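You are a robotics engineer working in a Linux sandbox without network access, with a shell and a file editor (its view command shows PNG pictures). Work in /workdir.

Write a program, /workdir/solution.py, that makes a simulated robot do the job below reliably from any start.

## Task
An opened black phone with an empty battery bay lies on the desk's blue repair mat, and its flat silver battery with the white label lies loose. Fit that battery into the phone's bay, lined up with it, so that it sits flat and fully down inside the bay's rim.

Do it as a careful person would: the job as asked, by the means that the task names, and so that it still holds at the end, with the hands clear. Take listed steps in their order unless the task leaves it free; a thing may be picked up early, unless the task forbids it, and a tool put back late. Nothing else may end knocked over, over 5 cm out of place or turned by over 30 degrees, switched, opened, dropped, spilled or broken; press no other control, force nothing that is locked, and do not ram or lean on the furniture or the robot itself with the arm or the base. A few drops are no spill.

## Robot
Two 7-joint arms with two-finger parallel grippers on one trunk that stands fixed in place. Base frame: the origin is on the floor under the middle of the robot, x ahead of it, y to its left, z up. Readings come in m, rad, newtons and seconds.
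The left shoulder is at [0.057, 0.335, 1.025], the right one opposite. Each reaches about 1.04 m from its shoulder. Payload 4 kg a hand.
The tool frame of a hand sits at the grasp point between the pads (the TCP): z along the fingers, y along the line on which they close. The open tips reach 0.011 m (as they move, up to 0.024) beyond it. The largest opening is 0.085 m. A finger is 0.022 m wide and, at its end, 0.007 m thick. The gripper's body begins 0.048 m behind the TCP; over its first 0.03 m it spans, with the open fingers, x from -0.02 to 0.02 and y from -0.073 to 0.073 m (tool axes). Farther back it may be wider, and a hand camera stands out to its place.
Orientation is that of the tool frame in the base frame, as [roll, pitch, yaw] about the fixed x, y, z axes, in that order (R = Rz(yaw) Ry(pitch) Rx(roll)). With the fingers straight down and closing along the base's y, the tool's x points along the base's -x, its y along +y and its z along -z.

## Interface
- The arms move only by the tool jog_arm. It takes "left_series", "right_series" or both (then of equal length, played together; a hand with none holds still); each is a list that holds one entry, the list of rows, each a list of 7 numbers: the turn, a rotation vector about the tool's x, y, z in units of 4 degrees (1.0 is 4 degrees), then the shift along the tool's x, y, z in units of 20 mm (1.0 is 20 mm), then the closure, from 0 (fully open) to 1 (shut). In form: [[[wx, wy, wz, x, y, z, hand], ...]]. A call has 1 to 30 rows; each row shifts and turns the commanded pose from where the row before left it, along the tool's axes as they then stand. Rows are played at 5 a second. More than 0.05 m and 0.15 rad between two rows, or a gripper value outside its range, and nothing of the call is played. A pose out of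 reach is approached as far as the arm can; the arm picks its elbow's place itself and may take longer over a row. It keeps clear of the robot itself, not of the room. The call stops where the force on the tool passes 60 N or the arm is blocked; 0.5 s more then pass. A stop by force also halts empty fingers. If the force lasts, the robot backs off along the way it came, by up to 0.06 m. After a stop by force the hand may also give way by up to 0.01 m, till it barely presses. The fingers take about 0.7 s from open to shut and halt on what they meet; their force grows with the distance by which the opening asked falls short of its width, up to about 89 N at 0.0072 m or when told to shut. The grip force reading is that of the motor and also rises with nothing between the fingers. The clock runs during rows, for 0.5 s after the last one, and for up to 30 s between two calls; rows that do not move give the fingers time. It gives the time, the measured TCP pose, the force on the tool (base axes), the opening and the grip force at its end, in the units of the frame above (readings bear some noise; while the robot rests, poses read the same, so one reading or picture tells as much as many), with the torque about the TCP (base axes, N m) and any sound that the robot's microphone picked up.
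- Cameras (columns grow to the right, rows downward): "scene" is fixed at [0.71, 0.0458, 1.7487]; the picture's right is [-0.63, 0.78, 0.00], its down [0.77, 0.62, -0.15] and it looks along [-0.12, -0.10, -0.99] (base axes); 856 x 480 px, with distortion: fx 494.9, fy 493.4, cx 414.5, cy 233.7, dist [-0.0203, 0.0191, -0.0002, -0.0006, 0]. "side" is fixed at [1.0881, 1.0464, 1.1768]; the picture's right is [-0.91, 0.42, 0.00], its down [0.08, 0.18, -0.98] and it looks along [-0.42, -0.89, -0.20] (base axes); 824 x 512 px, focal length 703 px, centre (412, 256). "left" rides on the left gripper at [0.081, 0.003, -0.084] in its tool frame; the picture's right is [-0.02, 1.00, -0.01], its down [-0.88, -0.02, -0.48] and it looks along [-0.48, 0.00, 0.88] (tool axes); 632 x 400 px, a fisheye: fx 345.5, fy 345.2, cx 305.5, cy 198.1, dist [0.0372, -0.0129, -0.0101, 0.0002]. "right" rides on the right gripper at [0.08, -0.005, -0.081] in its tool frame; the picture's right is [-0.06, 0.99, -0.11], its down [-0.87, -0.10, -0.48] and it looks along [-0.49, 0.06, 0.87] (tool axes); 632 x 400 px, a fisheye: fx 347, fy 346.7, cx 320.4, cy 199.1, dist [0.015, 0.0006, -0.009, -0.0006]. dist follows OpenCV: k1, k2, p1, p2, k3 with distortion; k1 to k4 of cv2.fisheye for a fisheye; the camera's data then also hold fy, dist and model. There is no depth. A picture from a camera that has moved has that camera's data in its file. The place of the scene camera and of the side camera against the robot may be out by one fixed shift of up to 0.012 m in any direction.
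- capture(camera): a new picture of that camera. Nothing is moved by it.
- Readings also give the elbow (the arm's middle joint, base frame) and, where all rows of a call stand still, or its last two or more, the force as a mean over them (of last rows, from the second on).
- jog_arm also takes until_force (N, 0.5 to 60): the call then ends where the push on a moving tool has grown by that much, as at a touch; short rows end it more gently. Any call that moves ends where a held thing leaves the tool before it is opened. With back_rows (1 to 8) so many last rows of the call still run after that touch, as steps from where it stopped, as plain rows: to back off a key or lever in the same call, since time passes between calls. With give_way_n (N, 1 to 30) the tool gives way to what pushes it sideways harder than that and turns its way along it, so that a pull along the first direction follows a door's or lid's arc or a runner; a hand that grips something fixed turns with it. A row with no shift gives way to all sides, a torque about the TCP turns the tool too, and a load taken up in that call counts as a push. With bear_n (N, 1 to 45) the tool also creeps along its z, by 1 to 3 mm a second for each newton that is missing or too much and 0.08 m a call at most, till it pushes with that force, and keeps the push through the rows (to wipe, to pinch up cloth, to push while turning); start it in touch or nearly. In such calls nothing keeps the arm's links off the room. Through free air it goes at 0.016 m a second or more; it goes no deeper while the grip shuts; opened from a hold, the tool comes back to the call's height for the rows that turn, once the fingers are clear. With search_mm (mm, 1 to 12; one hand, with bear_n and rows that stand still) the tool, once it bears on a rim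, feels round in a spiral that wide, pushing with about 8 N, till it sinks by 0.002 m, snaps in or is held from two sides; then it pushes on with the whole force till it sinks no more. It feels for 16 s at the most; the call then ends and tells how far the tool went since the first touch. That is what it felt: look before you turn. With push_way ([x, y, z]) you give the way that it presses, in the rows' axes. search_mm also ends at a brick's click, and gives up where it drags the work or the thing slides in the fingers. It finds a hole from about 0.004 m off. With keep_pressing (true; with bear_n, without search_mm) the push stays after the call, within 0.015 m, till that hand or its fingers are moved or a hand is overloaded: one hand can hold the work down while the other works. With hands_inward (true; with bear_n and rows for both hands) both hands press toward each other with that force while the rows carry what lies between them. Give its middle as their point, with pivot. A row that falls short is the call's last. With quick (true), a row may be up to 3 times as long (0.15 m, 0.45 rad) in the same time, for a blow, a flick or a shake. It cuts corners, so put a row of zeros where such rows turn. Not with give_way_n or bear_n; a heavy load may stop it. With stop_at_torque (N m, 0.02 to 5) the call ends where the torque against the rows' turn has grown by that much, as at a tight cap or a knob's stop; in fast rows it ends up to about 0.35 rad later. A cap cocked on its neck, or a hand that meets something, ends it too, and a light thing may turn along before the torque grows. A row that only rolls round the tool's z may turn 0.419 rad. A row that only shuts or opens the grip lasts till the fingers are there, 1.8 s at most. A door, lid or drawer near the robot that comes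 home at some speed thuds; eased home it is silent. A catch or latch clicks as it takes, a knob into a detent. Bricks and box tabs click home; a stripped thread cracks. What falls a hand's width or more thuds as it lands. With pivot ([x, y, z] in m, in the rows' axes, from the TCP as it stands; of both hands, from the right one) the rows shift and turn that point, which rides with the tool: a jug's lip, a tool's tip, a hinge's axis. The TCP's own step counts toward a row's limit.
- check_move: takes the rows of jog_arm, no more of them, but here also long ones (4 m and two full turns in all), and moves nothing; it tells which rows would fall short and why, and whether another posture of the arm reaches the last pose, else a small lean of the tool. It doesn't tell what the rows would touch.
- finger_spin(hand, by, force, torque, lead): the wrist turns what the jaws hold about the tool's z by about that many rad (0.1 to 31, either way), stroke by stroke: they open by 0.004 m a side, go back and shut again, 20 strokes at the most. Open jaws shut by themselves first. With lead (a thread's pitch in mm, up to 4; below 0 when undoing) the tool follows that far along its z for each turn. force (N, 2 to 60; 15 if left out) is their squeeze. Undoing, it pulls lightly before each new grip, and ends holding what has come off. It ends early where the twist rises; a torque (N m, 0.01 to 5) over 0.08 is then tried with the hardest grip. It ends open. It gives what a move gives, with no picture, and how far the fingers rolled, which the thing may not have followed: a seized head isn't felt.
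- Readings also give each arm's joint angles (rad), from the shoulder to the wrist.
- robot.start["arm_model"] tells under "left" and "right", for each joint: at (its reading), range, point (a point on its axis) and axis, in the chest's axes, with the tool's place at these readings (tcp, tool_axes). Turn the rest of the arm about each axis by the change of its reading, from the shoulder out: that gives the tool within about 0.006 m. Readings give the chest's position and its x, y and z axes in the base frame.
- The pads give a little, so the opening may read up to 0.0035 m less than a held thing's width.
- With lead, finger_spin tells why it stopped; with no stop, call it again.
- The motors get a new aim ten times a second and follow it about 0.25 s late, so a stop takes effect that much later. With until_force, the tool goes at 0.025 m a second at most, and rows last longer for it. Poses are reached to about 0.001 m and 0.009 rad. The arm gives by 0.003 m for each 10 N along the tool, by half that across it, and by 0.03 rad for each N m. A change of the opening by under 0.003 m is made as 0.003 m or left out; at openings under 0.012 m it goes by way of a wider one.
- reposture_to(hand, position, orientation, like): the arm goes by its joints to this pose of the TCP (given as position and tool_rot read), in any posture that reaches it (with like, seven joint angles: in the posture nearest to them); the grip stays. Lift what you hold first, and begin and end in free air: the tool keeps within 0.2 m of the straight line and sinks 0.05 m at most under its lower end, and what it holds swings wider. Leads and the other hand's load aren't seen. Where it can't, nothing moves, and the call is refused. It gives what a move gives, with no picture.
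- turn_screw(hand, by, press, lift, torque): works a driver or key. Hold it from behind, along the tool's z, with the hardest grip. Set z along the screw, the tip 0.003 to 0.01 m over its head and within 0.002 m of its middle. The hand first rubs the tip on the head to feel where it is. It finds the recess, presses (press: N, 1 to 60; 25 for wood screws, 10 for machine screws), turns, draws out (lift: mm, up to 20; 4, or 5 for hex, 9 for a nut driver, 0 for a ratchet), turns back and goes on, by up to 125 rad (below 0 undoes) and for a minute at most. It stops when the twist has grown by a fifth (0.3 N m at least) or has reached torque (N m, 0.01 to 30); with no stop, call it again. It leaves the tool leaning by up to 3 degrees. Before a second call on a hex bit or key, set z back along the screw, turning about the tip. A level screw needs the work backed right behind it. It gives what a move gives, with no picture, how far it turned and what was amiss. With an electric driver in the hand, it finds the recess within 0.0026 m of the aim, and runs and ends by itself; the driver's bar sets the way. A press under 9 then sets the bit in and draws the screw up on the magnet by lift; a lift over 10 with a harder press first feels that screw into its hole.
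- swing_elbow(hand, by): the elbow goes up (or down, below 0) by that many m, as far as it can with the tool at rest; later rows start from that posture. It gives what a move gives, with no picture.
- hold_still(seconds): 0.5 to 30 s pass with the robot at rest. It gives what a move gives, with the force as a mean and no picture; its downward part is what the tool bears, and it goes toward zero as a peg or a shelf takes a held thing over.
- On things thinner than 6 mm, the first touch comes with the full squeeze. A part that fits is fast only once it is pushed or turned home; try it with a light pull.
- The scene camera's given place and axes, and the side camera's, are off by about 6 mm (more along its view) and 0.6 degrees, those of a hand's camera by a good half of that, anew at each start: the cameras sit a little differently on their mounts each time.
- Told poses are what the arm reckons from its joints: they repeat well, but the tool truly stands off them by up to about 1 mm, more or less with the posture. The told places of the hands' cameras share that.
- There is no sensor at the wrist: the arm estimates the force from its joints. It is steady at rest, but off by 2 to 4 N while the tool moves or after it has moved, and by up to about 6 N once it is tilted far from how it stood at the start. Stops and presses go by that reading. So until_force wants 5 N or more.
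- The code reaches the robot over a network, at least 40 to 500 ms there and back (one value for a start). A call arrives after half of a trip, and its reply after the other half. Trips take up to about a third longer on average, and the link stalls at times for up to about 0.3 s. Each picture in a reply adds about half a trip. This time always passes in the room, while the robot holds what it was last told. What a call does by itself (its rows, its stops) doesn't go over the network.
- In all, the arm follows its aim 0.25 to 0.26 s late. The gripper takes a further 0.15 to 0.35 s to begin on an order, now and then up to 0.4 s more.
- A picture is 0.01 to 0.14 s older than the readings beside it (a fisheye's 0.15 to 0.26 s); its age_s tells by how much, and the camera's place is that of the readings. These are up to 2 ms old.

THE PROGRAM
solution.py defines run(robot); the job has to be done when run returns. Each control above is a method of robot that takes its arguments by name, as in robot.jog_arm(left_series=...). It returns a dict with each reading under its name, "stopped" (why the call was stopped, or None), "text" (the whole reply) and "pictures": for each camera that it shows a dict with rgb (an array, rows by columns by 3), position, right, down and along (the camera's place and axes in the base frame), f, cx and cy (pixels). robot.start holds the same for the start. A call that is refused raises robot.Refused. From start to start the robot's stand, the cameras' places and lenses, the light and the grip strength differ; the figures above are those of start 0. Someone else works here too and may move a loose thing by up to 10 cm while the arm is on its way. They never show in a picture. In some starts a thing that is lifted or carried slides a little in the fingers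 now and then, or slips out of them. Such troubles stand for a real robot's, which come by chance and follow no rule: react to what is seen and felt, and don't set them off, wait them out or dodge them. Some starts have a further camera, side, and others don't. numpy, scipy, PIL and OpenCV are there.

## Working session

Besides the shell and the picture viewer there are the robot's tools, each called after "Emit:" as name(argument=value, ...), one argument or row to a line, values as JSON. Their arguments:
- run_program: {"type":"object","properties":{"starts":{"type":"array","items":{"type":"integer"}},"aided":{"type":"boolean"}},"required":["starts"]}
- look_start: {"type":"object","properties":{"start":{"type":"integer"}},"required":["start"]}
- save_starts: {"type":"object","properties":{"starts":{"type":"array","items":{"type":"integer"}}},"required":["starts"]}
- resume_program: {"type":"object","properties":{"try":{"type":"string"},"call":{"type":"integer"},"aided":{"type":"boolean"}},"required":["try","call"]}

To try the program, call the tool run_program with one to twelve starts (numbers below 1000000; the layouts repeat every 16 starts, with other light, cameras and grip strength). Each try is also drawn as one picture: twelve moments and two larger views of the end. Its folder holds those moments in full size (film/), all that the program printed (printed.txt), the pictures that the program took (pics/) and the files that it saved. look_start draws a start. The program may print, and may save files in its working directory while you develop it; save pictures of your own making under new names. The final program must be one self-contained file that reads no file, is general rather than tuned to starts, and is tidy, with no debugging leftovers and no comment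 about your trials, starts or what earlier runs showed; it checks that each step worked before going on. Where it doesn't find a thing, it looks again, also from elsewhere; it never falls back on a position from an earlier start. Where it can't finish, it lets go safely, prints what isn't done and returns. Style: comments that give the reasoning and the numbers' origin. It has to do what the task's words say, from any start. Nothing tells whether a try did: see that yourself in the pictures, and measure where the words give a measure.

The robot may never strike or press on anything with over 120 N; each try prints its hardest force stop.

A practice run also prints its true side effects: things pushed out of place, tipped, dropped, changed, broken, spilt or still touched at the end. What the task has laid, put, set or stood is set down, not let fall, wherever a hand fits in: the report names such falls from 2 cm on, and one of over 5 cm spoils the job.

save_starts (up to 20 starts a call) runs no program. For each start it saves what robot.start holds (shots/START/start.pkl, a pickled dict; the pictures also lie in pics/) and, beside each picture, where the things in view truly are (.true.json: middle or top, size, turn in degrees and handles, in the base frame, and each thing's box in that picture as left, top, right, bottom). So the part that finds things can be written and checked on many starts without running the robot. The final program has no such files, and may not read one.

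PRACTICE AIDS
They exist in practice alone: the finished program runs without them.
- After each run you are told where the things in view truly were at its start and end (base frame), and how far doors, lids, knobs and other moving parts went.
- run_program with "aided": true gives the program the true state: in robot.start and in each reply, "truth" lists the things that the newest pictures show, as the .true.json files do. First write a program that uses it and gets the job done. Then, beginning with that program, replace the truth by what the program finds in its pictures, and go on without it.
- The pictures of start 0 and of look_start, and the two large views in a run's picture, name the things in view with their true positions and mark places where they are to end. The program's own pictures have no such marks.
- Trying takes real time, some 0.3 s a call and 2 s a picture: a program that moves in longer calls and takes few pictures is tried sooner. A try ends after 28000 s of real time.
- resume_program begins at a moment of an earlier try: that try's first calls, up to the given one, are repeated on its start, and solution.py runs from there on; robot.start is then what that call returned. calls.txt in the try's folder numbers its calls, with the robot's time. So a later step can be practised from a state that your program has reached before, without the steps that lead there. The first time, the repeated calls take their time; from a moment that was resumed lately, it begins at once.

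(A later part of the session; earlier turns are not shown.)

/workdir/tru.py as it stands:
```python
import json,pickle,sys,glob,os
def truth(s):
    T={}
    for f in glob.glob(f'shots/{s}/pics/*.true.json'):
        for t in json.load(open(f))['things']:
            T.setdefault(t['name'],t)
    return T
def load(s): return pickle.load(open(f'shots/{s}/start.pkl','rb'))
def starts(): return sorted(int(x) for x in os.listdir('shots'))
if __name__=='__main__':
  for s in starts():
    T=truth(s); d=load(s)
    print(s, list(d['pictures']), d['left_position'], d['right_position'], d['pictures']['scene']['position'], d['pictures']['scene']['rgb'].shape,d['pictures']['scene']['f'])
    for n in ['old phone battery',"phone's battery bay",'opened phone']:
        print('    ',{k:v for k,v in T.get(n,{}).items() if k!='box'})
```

View /workdir/pics/m0.png

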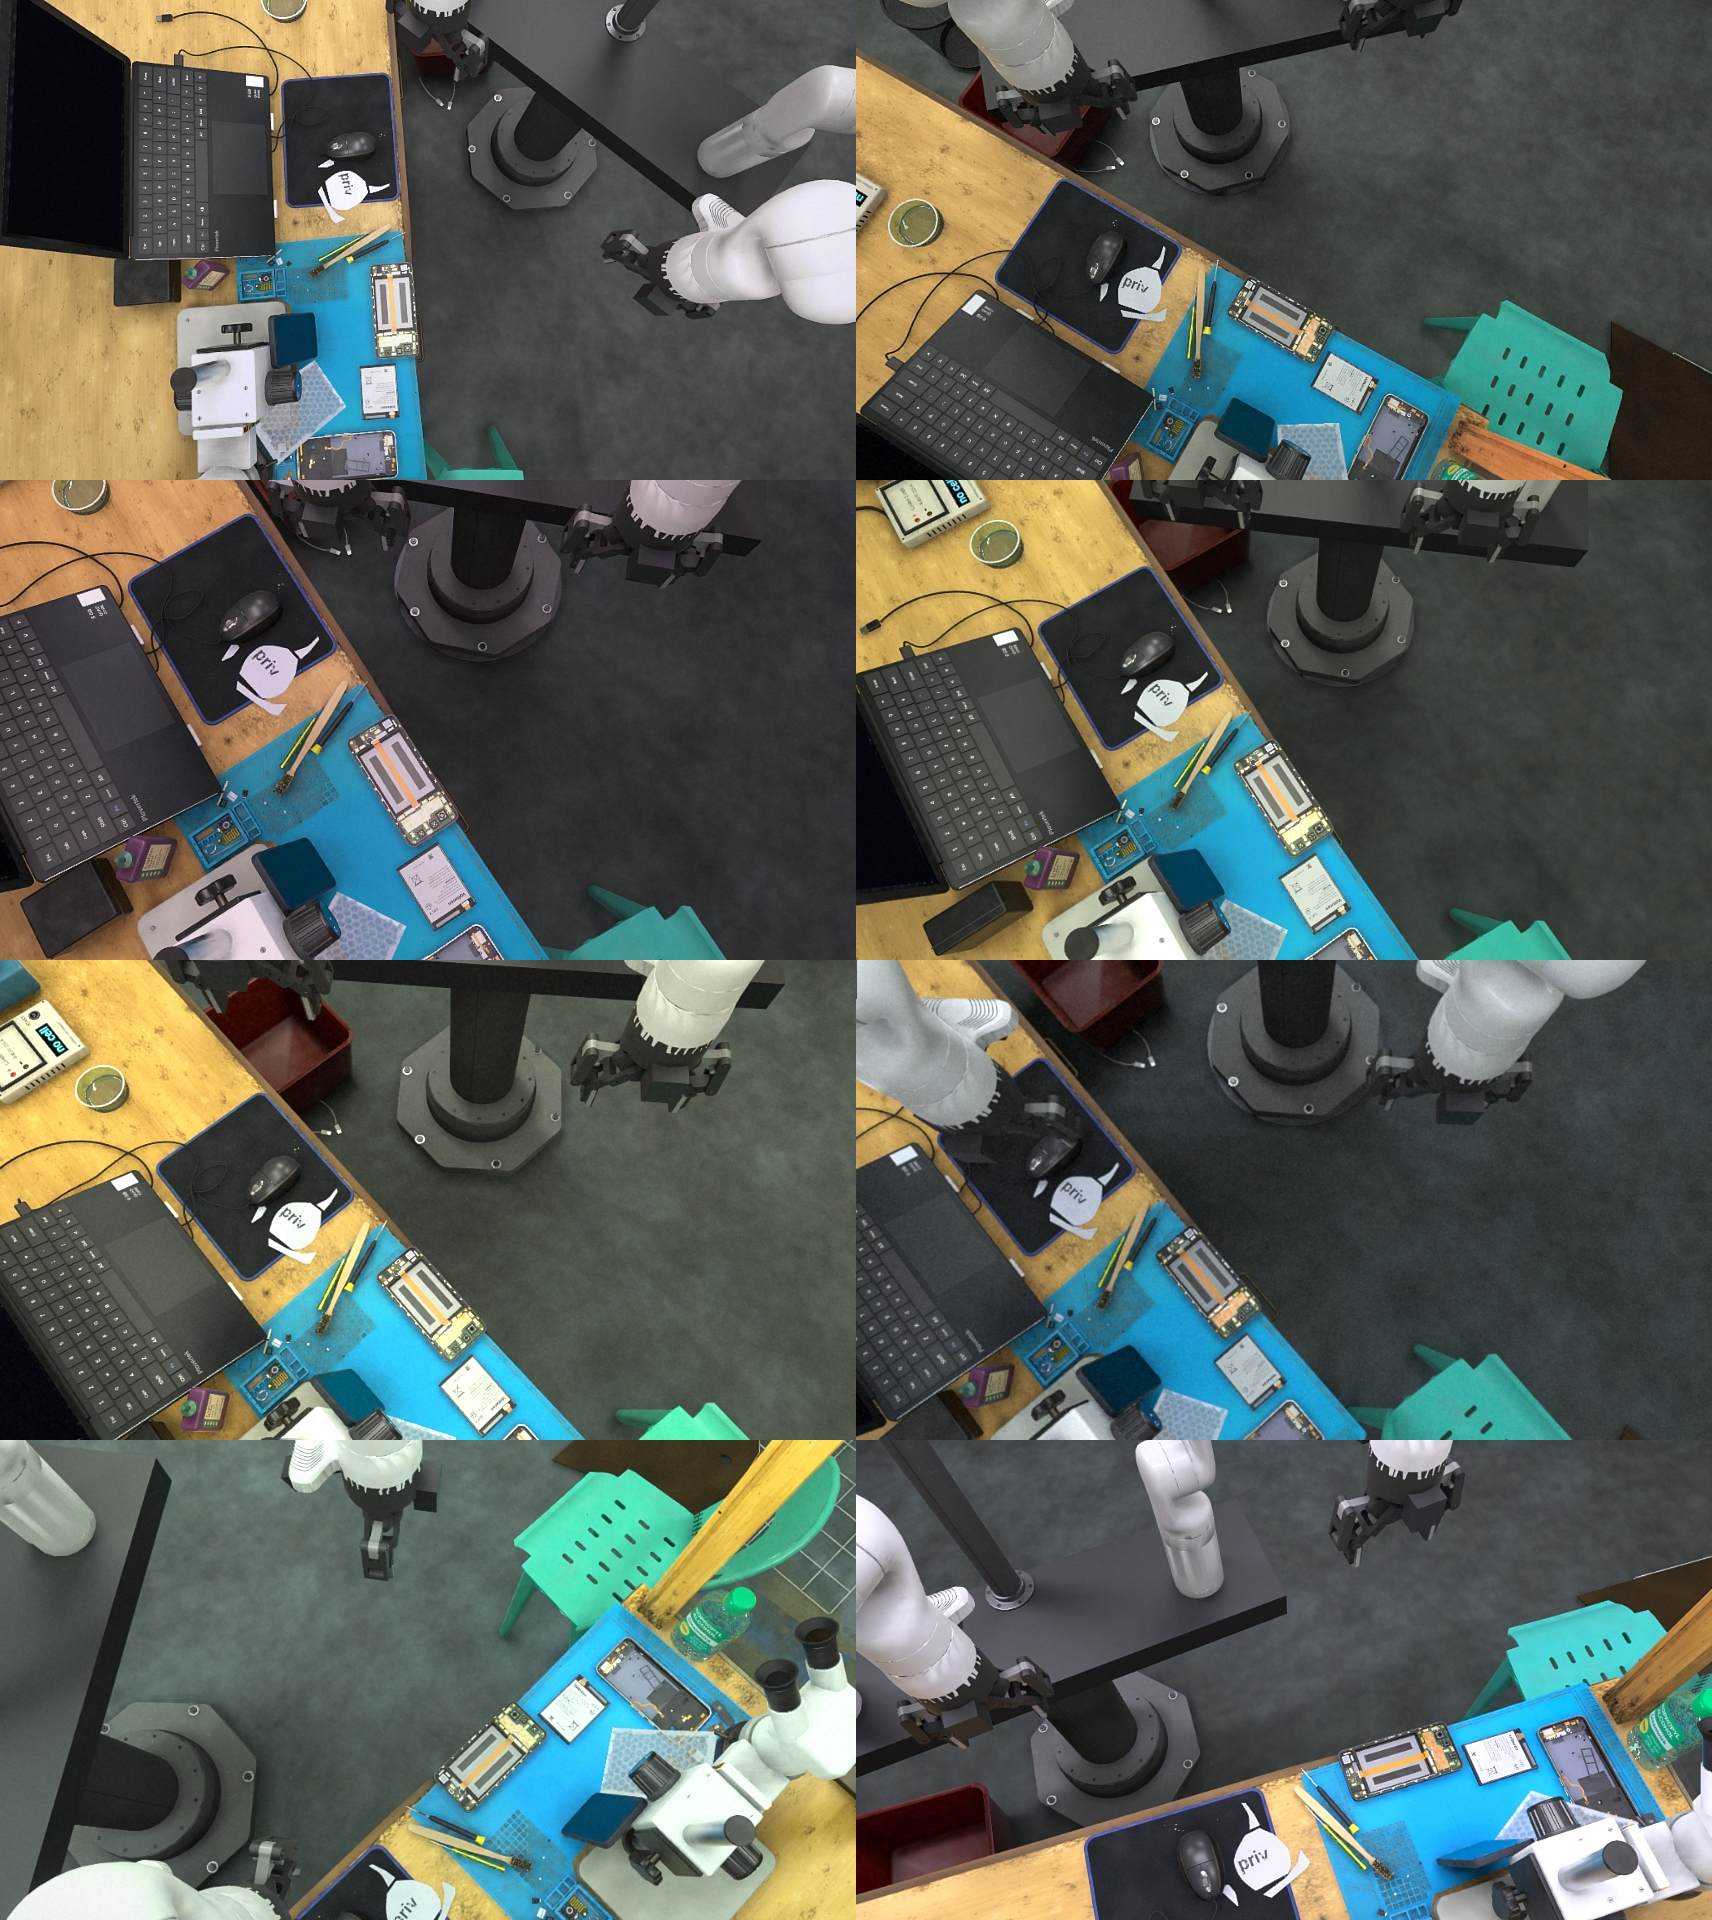

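View /workdir/pics/m1.png

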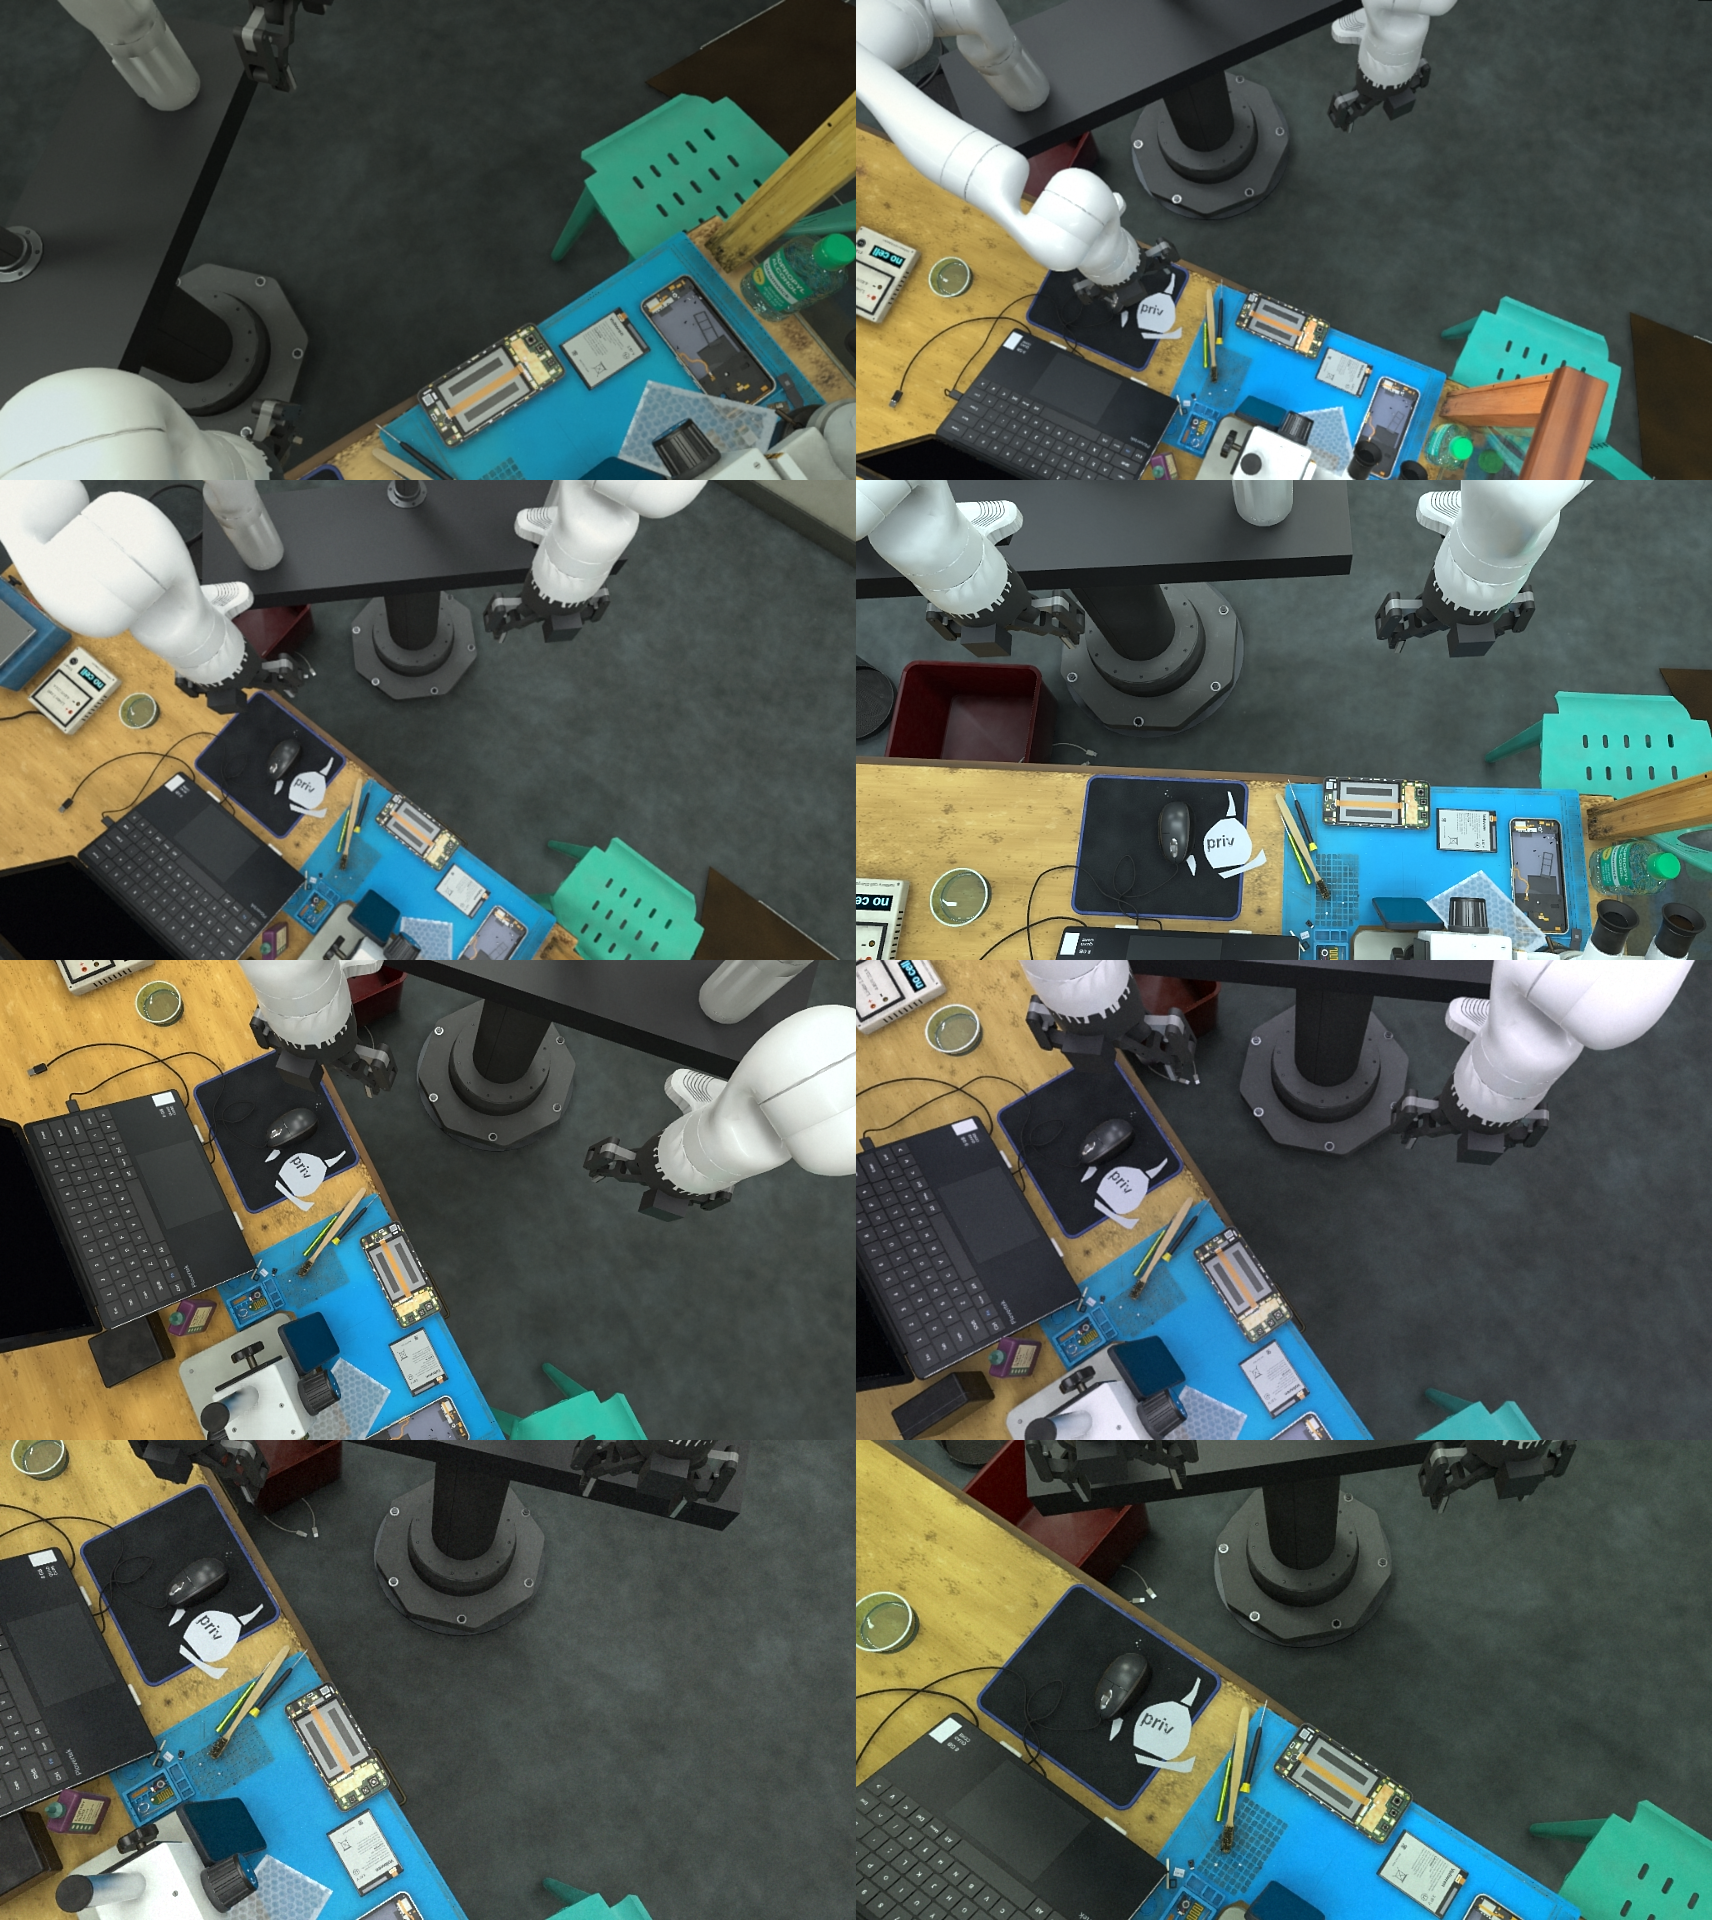

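```bash
cd /workdir; cat > geo.py <<'E'
import numpy as np, cv2
def project(cam,P):
    P=np.asarray(P,float); d=P-np.asarray(cam['position'])
    x=d@np.asarray(cam['right']); y=d@np.asarray(cam['down']); z=d@np.asarray(cam['along'])
    k=cam.get('dist'); m=cam.get('model')
    if m=='fisheye':
        r=np.hypot(x,y)+1e-12; t=np.arctan2(r,z); t2=t*t
        s=t*(1+t2*(k[0]+t2*(k[1]+t2*(k[2]+t2*k[3]))))/r
        a,b=x*s,y*s
    else:
        a,b=x/z,y/z
        if k is not None:
            r2=a*a+b*b; g=1+r2*(k[0]+r2*(k[1]+r2*k[4]))
            a,b=a*g+2*k[2]*a*b+k[3]*(r2+2*a*a), b*g+k[2]*(r2+2*b*b)+2*k[3]*a*b
    return np.stack([cam['cx']+cam['f']*a, cam['cy']+cam.get('fy',cam['f'])*b],-1)
def ortho(cam,c,yaw,L,W,res,interp=cv2.INTER_CUBIC):
    u=np.array([np.cos(yaw),np.sin(yaw),0]); v=np.array([np.sin(yaw),-np.cos(yaw),0])
    nu,nv=int(round(L/res)),int(round(W/res))
    a=(np.arange(nu)-(nu-1)/2)*res; b=(np.arange(nv)-(nv-1)/2)*res
    P=np.asarray(c)+a[None,:,None]*u+b[:,None,None]*v
    px=project(cam,P).astype(np.float32)
    return cv2.remap(cam['rgb'],px[...,0],px[...,1],interp)
E
python3 -c "
from tru import *
from geo import *
ims=[]
for s in range(16):
  T=truth(s); b=T['phone\'s battery bay']; y=np.radians(b['yaw'])+np.pi
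  c=np.array(b['top'])+0.07*np.array([np.cos(y),np.sin(y),0])
  ims.append(ortho(load(s)['pictures']['scene'],c,y,0.4,0.16,0.0005))
cv2.imwrite('pics/m0.png',np.vstack([np.hstack(ims[i:i+2]) for i in range(0,12,2)])[:,:,::-1])
ims=[load(s)['pictures']['side']['rgb'] for s in [1,3,6,7,9,11]]
cv2.imwrite('pics/m1.png',np.vstack([np.hstack(ims[i:i+2]) for i in range(0,6,2)])[:,:,::-1])
for s in range(16):
  d=load(s); print(s,d['left_tool_rot'],d['right_tool_rot'],d['left_joint angles'],d['right_joint angles'],d['chest position'], [n for n in truth(s) if 'phone' in n])
"
```

```text
0 [-3.141, 0.002, -3.14] [-3.142, 0.002, -3.141] [-0.503, 0.51, -1.121, 1.449, 0.459, 1.466, 2.525] [0.024, 0.267, -0.546, 1.393, 0.138, 1.518, 2.58] [0.0002, -0.0, 1.0247] ['old phone battery', "phone's battery bay", 'opened phone']
1 [-3.141, 0.0, -3.141] [3.142, 0.0, 3.141] [-0.717, 0.459, -1.548, 1.518, 0.459, 1.607, 2.332] [-0.096, 0.234, -0.625, 1.408, 0.136, 1.541, 2.62] [0.0002, 0.0002, 1.0247] ['old phone battery', "phone's battery bay"]
2 [-3.141, 0.0, 3.141] [-3.142, 0.0, 3.141] [0.065, 0.291, -0.527, 1.417, 0.147, 1.471, 2.555] [-0.023, 0.304, -0.62, 1.511, 0.178, 1.382, 2.532] [-0.0, 0.0002, 1.0248] ['old phone battery', "phone's battery bay", 'opened phone']
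3 [3.142, 0.0, 3.14] [-3.141, -0.002, 3.14] [0.159, 0.347, -0.522, 1.272, 0.171, 1.566, 2.487] [-0.237, 0.22, -0.728, 1.567, 0.147, 1.412, 2.639] [-0.0001, 0.0, 1.0248] ['old phone battery', "phone's battery bay", 'opened phone']
4 [-3.142, 0.0, 3.141] [-3.142, 0.0, 3.14] [-0.017, 0.592, -0.648, 1.435, 0.365, 1.236, 2.475] [-0.456, 0.538, -1.107, 1.452, 0.48, 1.443, 2.487] [0.0001, -0.0002, 1.0248] ['old phone battery', "phone's battery bay", 'opened phone']
5 [3.141, 0.002, -3.141] [-3.142, 0.0, 3.142] [-0.051, 0.567, -0.693, 1.388, 0.363, 1.314, 2.485] [-0.443, 0.778, -1.077, 1.388, 0.682, 1.372, 2.501] [0.0001, -0.0001, 1.0248] ['old phone battery', "phone's battery bay"]
6 [-3.142, 0.0, 3.141] [-3.142, 0.0, 3.14] [-0.255, 0.618, -0.602, 1.431, 0.36, 1.203, 2.751] [0.037, 0.604, -0.642, 1.344, 0.36, 1.311, 2.456] [-0.0, -0.0, 1.0248] ['old phone battery', "phone's battery bay", 'opened phone']
7 [3.141, -0.002, -3.138] [3.141, 0.0, 3.14] [-0.058, 0.138, 0.504, 1.401, -0.066, 1.62, -2.59] [0.826, 0.384, 0.0, 1.36, 0.0, 1.398, 2.314] [0.0002, -0.0001, 1.0247] ['old phone battery', "phone's battery bay", 'opened phone', 'cased phone']
8 [-3.141, 0.0, -3.141] [3.141, 0.0, -3.141] [-0.171, 0.222, -0.698, 1.339, 0.141, 1.632, 2.635] [-0.288, 0.531, -0.967, 1.346, 0.433, 1.482, 2.494] [-0.0, -0.0001, 1.0248] ['old phone battery', "phone's battery bay", 'opened phone', 'cased phone']
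9 [3.141, 0.0, 3.141] [3.141, 0.0, 3.141] [-0.038, 0.534, -0.682, 1.292, 0.33, 1.428, 2.52] [-0.375, 0.759, -0.998, 1.335, 0.63, 1.375, 2.532] [0.0001, -0.0, 1.0248] ['old phone battery', "phone's battery bay"]
10 [3.141, 0.0, 3.141] [3.141, 0.0, 3.14] [0.014, 0.365, -0.667, 1.47, 0.225, 1.386, 2.45] [-0.592, 0.649, -1.361, 1.517, 0.635, 1.487, 2.361] [0.0, -0.0001, 1.0249] ['old phone battery', "phone's battery bay"]
11 [3.142, -0.002, 3.142] [-3.14, -0.002, 3.142] [-0.016, 0.284, 0.609, 1.724, -0.173, 1.189, -2.47] [0.883, 0.524, -0.016, 1.452, 0.009, 1.169, 2.239] [0.0, -0.0001, 1.0249] ['old phone battery', "phone's battery bay", 'opened phone', 'cased phone']
12 [-3.141, 0.002, 3.14] [3.141, 0.0, 3.141] [-0.314, 0.621, -1.004, 1.517, 0.536, 1.299, 2.395] [-0.101, 0.524, -0.74, 1.318, 0.347, 1.429, 2.524] [-0.0001, 0.0, 1.025] ['old phone battery', "phone's battery bay", 'opened phone', 'cased phone']
13 [3.142, 0.0, -3.141] [-3.14, 0.002, 3.14] [0.019, 0.618, -0.658, 1.382, 0.38, 1.269, 2.442] [-0.372, 0.576, -1.073, 1.436, 0.506, 1.424, 2.436] [0.0, 0.0001, 1.0248] ['old phone battery', "phone's battery bay", 'opened phone', 'cased phone']
14 [-3.141, 0.0, -3.142] [3.142, 0.0, 3.141] [-0.229, 0.195, -0.691, 1.541, 0.126, 1.449, 2.674] [-0.394, 0.429, -0.864, 1.513, 0.33, 1.351, 2.646] [-0.0001, -0.0001, 1.0248] ['old phone battery', "phone's battery bay", 'opened phone']
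15 [-3.142, 0.002, -3.14] [-3.141, 0.002, -3.142] [-0.021, 0.353, -0.681, 1.511, 0.225, 1.354, 2.463] [-0.679, 0.333, -1.339, 1.518, 0.325, 1.543, 2.485] [-0.0001, -0.0001, 1.0251] ['old phone battery', "phone's battery bay", 'opened phone']
```

View /workdir/pics/m0.png

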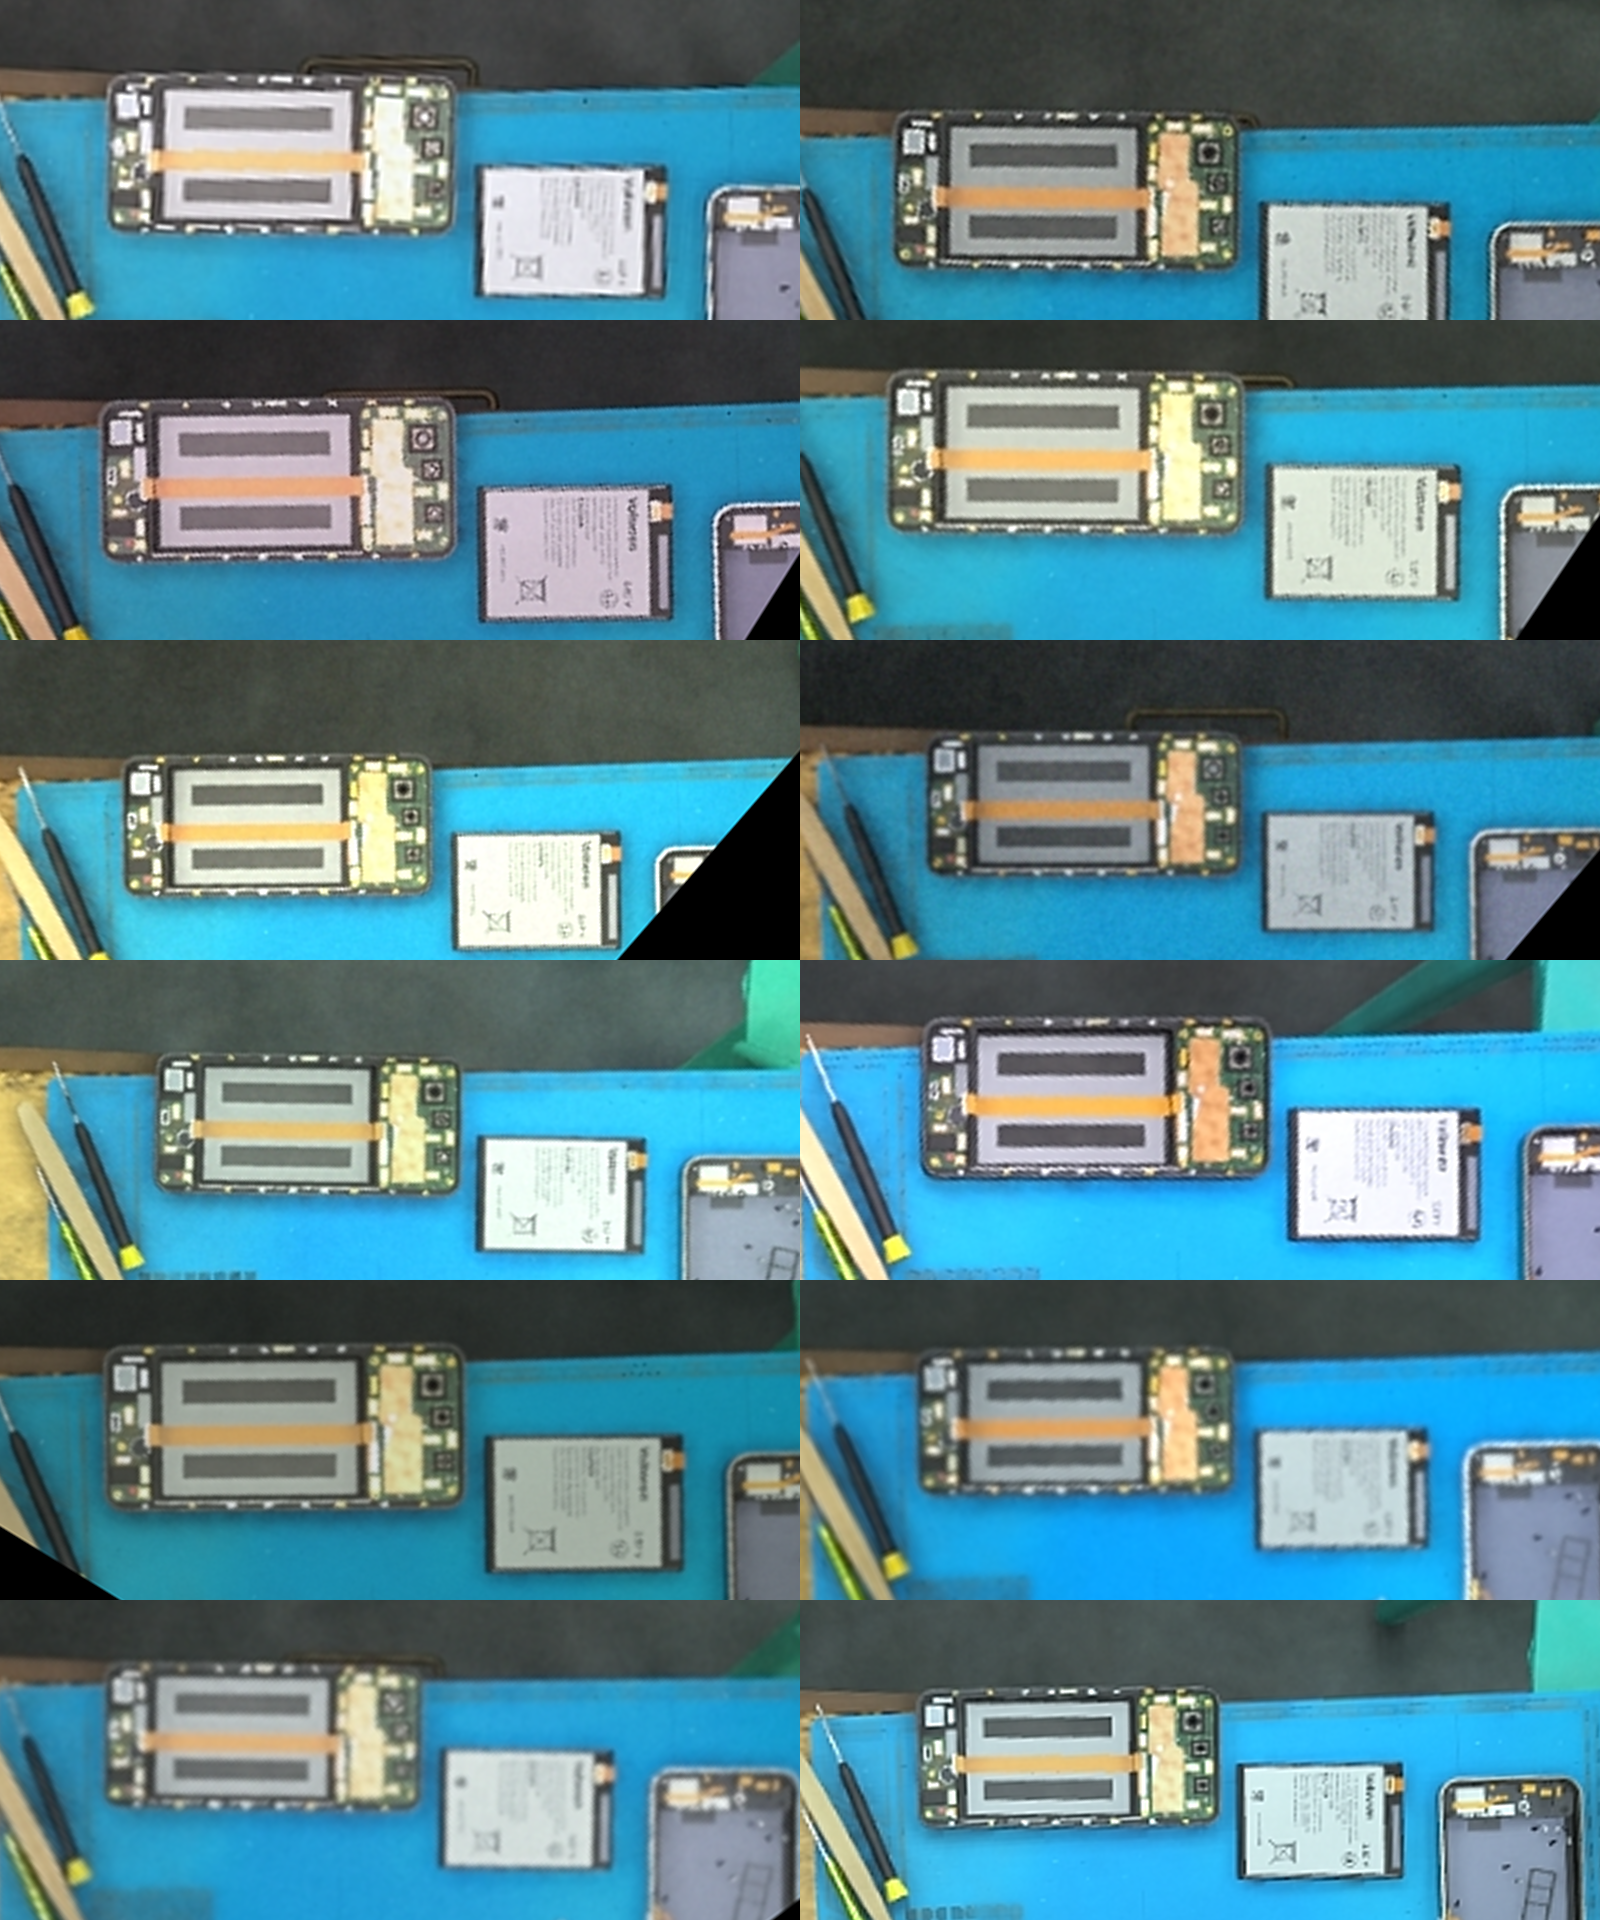

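View /workdir/pics/m1.png

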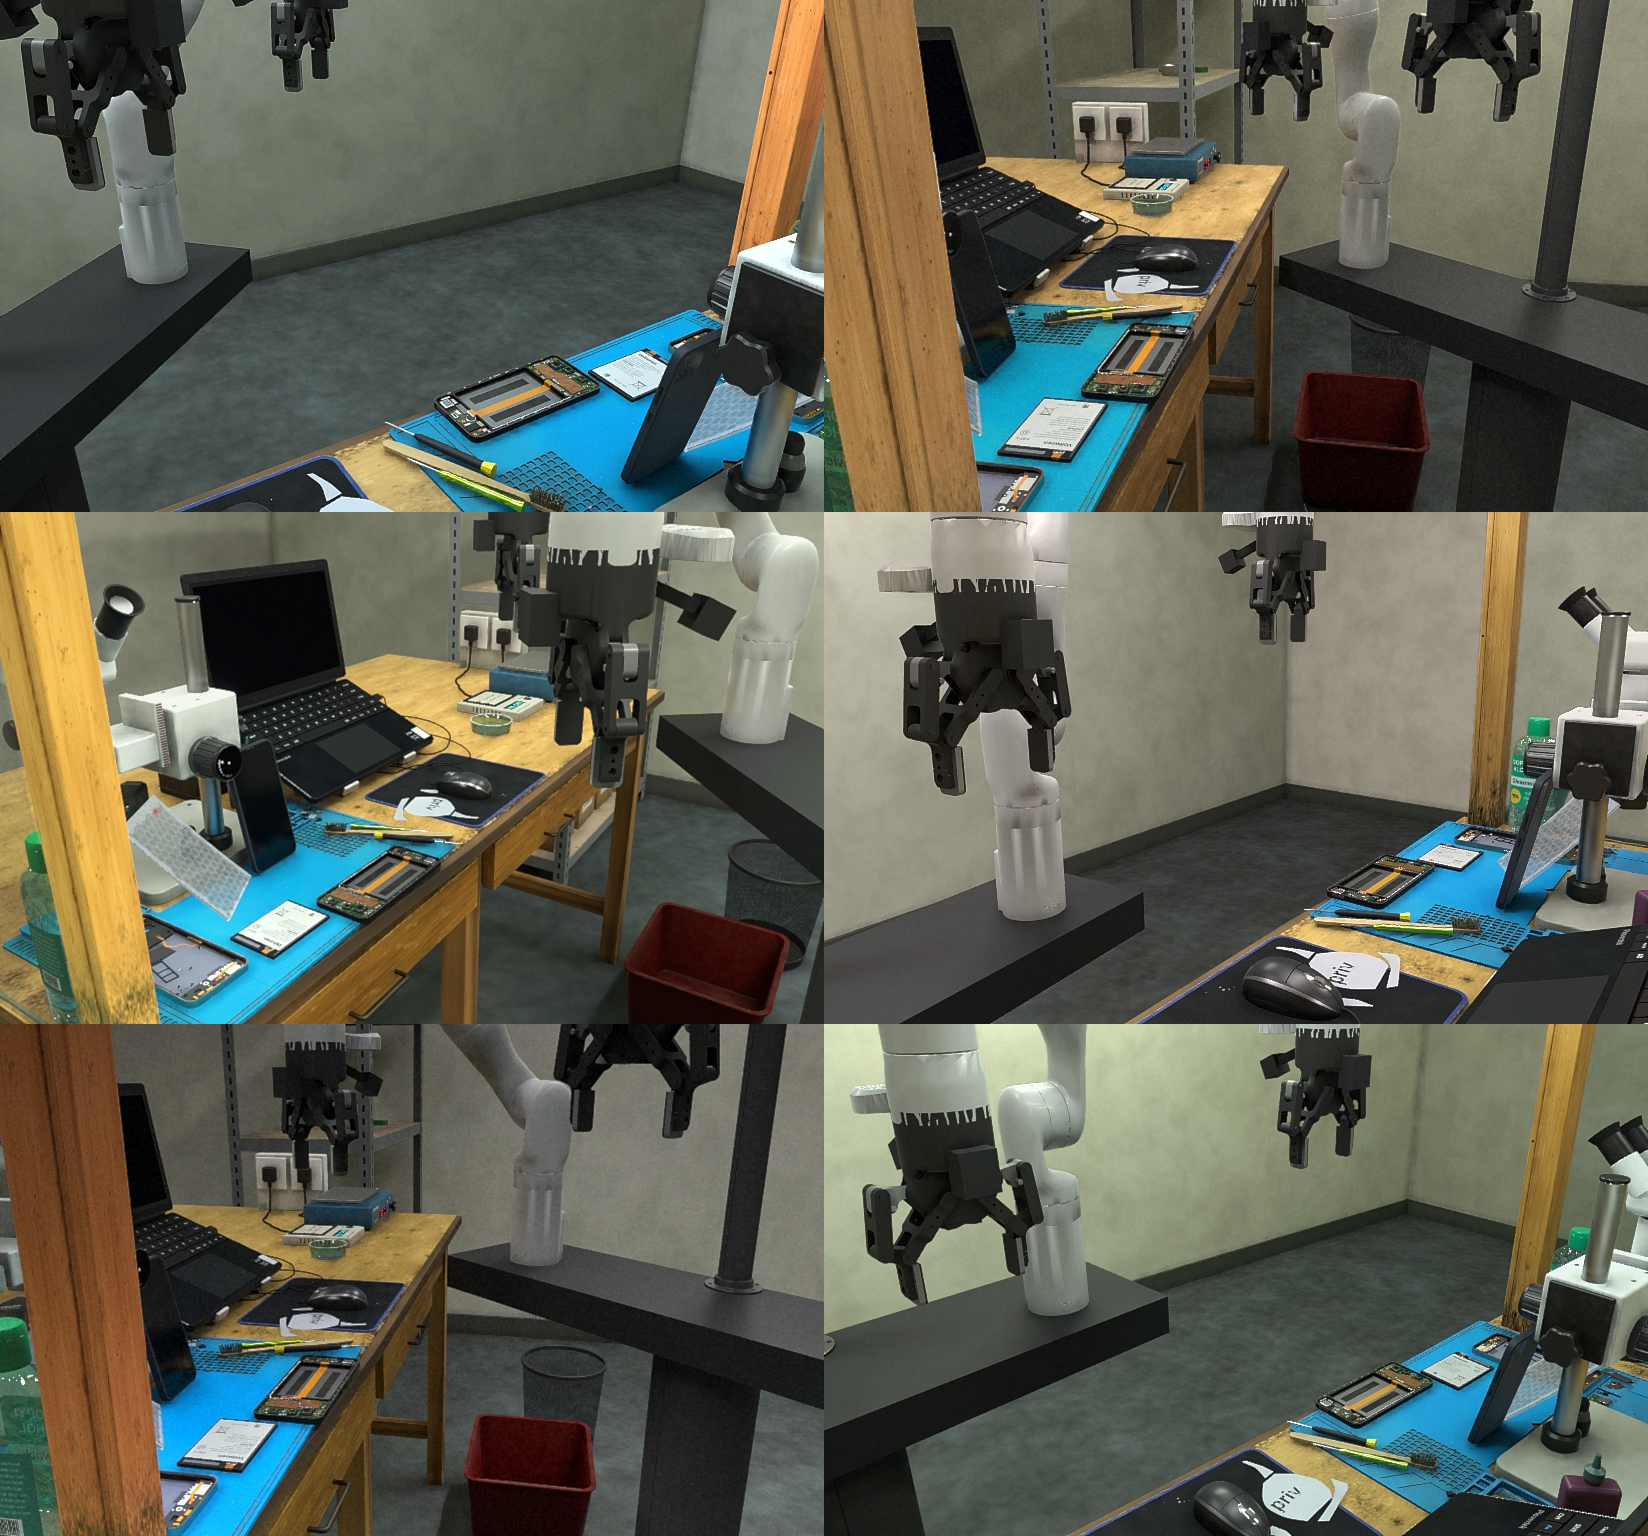

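Emit:
save_starts(
  starts=[16,17,18,19,20,21,22,23,24,25,26,27,28,29,30,31,32,33,34,35],
)

```text
shots/16: start.pkl, pics/000_scene.true.json, pics/000_right.true.json, pics/000_left.true.json, pics/000_side.true.json
shots/17: start.pkl, pics/000_scene.true.json, pics/000_right.true.json, pics/000_left.true.json, pics/000_side.true.json
shots/18: start.pkl, pics/000_scene.true.json, pics/000_right.true.json, pics/000_left.true.json, pics/000_side.true.json
shots/19: start.pkl, pics/000_scene.true.json, pics/000_right.true.json, pics/000_left.true.json, pics/000_side.true.json
shots/20: start.pkl, pics/000_scene.true.json, pics/000_right.true.json, pics/000_left.true.json, pics/000_side.true.json
shots/21: start.pkl, pics/000_scene.true.json, pics/000_right.true.json, pics/000_left.true.json, pics/000_side.true.json
shots/22: start.pkl, pics/000_scene.true.json, pics/000_right.true.json, pics/000_left.true.json, pics/000_side.true.json
shots/23: start.pkl, pics/000_scene.true.json, pics/000_right.true.json, pics/000_left.true.json, pics/000_side.true.json
shots/24: start.pkl, pics/000_scene.true.json, pics/000_right.true.json, pics/000_left.true.json, pics/000_side.true.json
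shots/25: start.pkl, pics/000_scene.true.json, pics/000_right.true.json, pics/000_left.true.json, pics/000_side.true.json
shots/26: start.pkl, pics/000_scene.true.json, pics/000_right.true.json, pics/000_left.true.json, pics/000_side.true.json
shots/27: start.pkl, pics/000_scene.true.json, pics/000_right.true.json, pics/000_left.true.json, pics/000_side.true.json
shots/28: start.pkl, pics/000_scene.true.json, pics/000_right.true.json, pics/000_left.true.json, pics/000_side.true.json
shots/29: start.pkl, pics/000_scene.true.json, pics/000_right.true.json, pics/000_left.true.json, pics/000_side.true.json
shots/30: start.pkl, pics/000_scene.true.json, pics/000_right.true.json, pics/000_left.true.json, pics/000_side.true.json
shots/31: start.pkl, pics/000_scene.true.json, pics/000_right.true.json, pics/000_left.true.json, pics/000_side.true.json
shots/32: start.pkl, pics/000_scene.true.json, pics/000_right.true.json, pics/000_left.true.json, pics/000_side.true.json
shots/33: start.pkl, pics/000_scene.true.json, pics/000_right.true.json, pics/000_left.true.json, pics/000_side.true.json
shots/34: start.pkl, pics/000_scene.true.json, pics/000_right.true.json, pics/000_left.true.json, pics/000_side.true.json
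shots/35: start.pkl, pics/000_scene.true.json, pics/000_right.true.json, pics/000_left.true.json, pics/000_side.true.json
```

Emit:
save_starts(
  starts=[1000,1001,1002,1003,1004,1005,1006,1007,50008,50009,50010,50011,50012,50013,50014,50015,900000,900001,900003,900007],
)

```text
shots/1000: start.pkl, pics/000_scene.true.json, pics/000_right.true.json, pics/000_left.true.json, pics/000_side.true.json
shots/1001: start.pkl, pics/000_scene.true.json, pics/000_right.true.json, pics/000_left.true.json, pics/000_side.true.json
shots/1002: start.pkl, pics/000_scene.true.json, pics/000_right.true.json, pics/000_left.true.json, pics/000_side.true.json
shots/1003: start.pkl, pics/000_scene.true.json, pics/000_right.true.json, pics/000_left.true.json, pics/000_side.true.json
shots/1004: start.pkl, pics/000_scene.true.json, pics/000_right.true.json, pics/000_left.true.json, pics/000_side.true.json
shots/1005: start.pkl, pics/000_scene.true.json, pics/000_right.true.json, pics/000_left.true.json, pics/000_side.true.json
shots/1006: start.pkl, pics/000_scene.true.json, pics/000_right.true.json, pics/000_left.true.json, pics/000_side.true.json
shots/1007: start.pkl, pics/000_scene.true.json, pics/000_right.true.json, pics/000_left.true.json, pics/000_side.true.json
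shots/50008: start.pkl, pics/000_scene.true.json, pics/000_right.true.json, pics/000_left.true.json, pics/000_side.true.json
shots/50009: start.pkl, pics/000_scene.true.json, pics/000_right.true.json, pics/000_left.true.json, pics/000_side.true.json
shots/50010: start.pkl, pics/000_scene.true.json, pics/000_right.true.json, pics/000_left.true.json, pics/000_side.true.json
shots/50011: start.pkl, pics/000_scene.true.json, pics/000_right.true.json, pics/000_left.true.json, pics/000_side.true.json
shots/50012: start.pkl, pics/000_scene.true.json, pics/000_right.true.json, pics/000_left.true.json, pics/000_side.true.json
shots/50013: start.pkl, pics/000_scene.true.json, pics/000_right.true.json, pics/000_left.true.json, pics/000_side.true.json
shots/50014: start.pkl, pics/000_scene.true.json, pics/000_right.true.json, pics/000_left.true.json, pics/000_side.true.json
shots/50015: start.pkl, pics/000_scene.true.json, pics/000_right.true.json, pics/000_left.true.json, pics/000_side.true.json
shots/900000: start.pkl, pics/000_scene.true.json, pics/000_right.true.json, pics/000_left.true.json, pics/000_side.true.json
shots/900001: start.pkl, pics/000_scene.true.json, pics/000_right.true.json, pics/000_left.true.json, pics/000_side.true.json
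shots/900003: start.pkl, pics/000_scene.true.json, pics/000_right.true.json, pics/000_left.true.json, pics/000_side.true.json
shots/900007: start.pkl, pics/000_scene.true.json, pics/000_right.true.json, pics/000_left.true.json, pics/000_side.true.json
```

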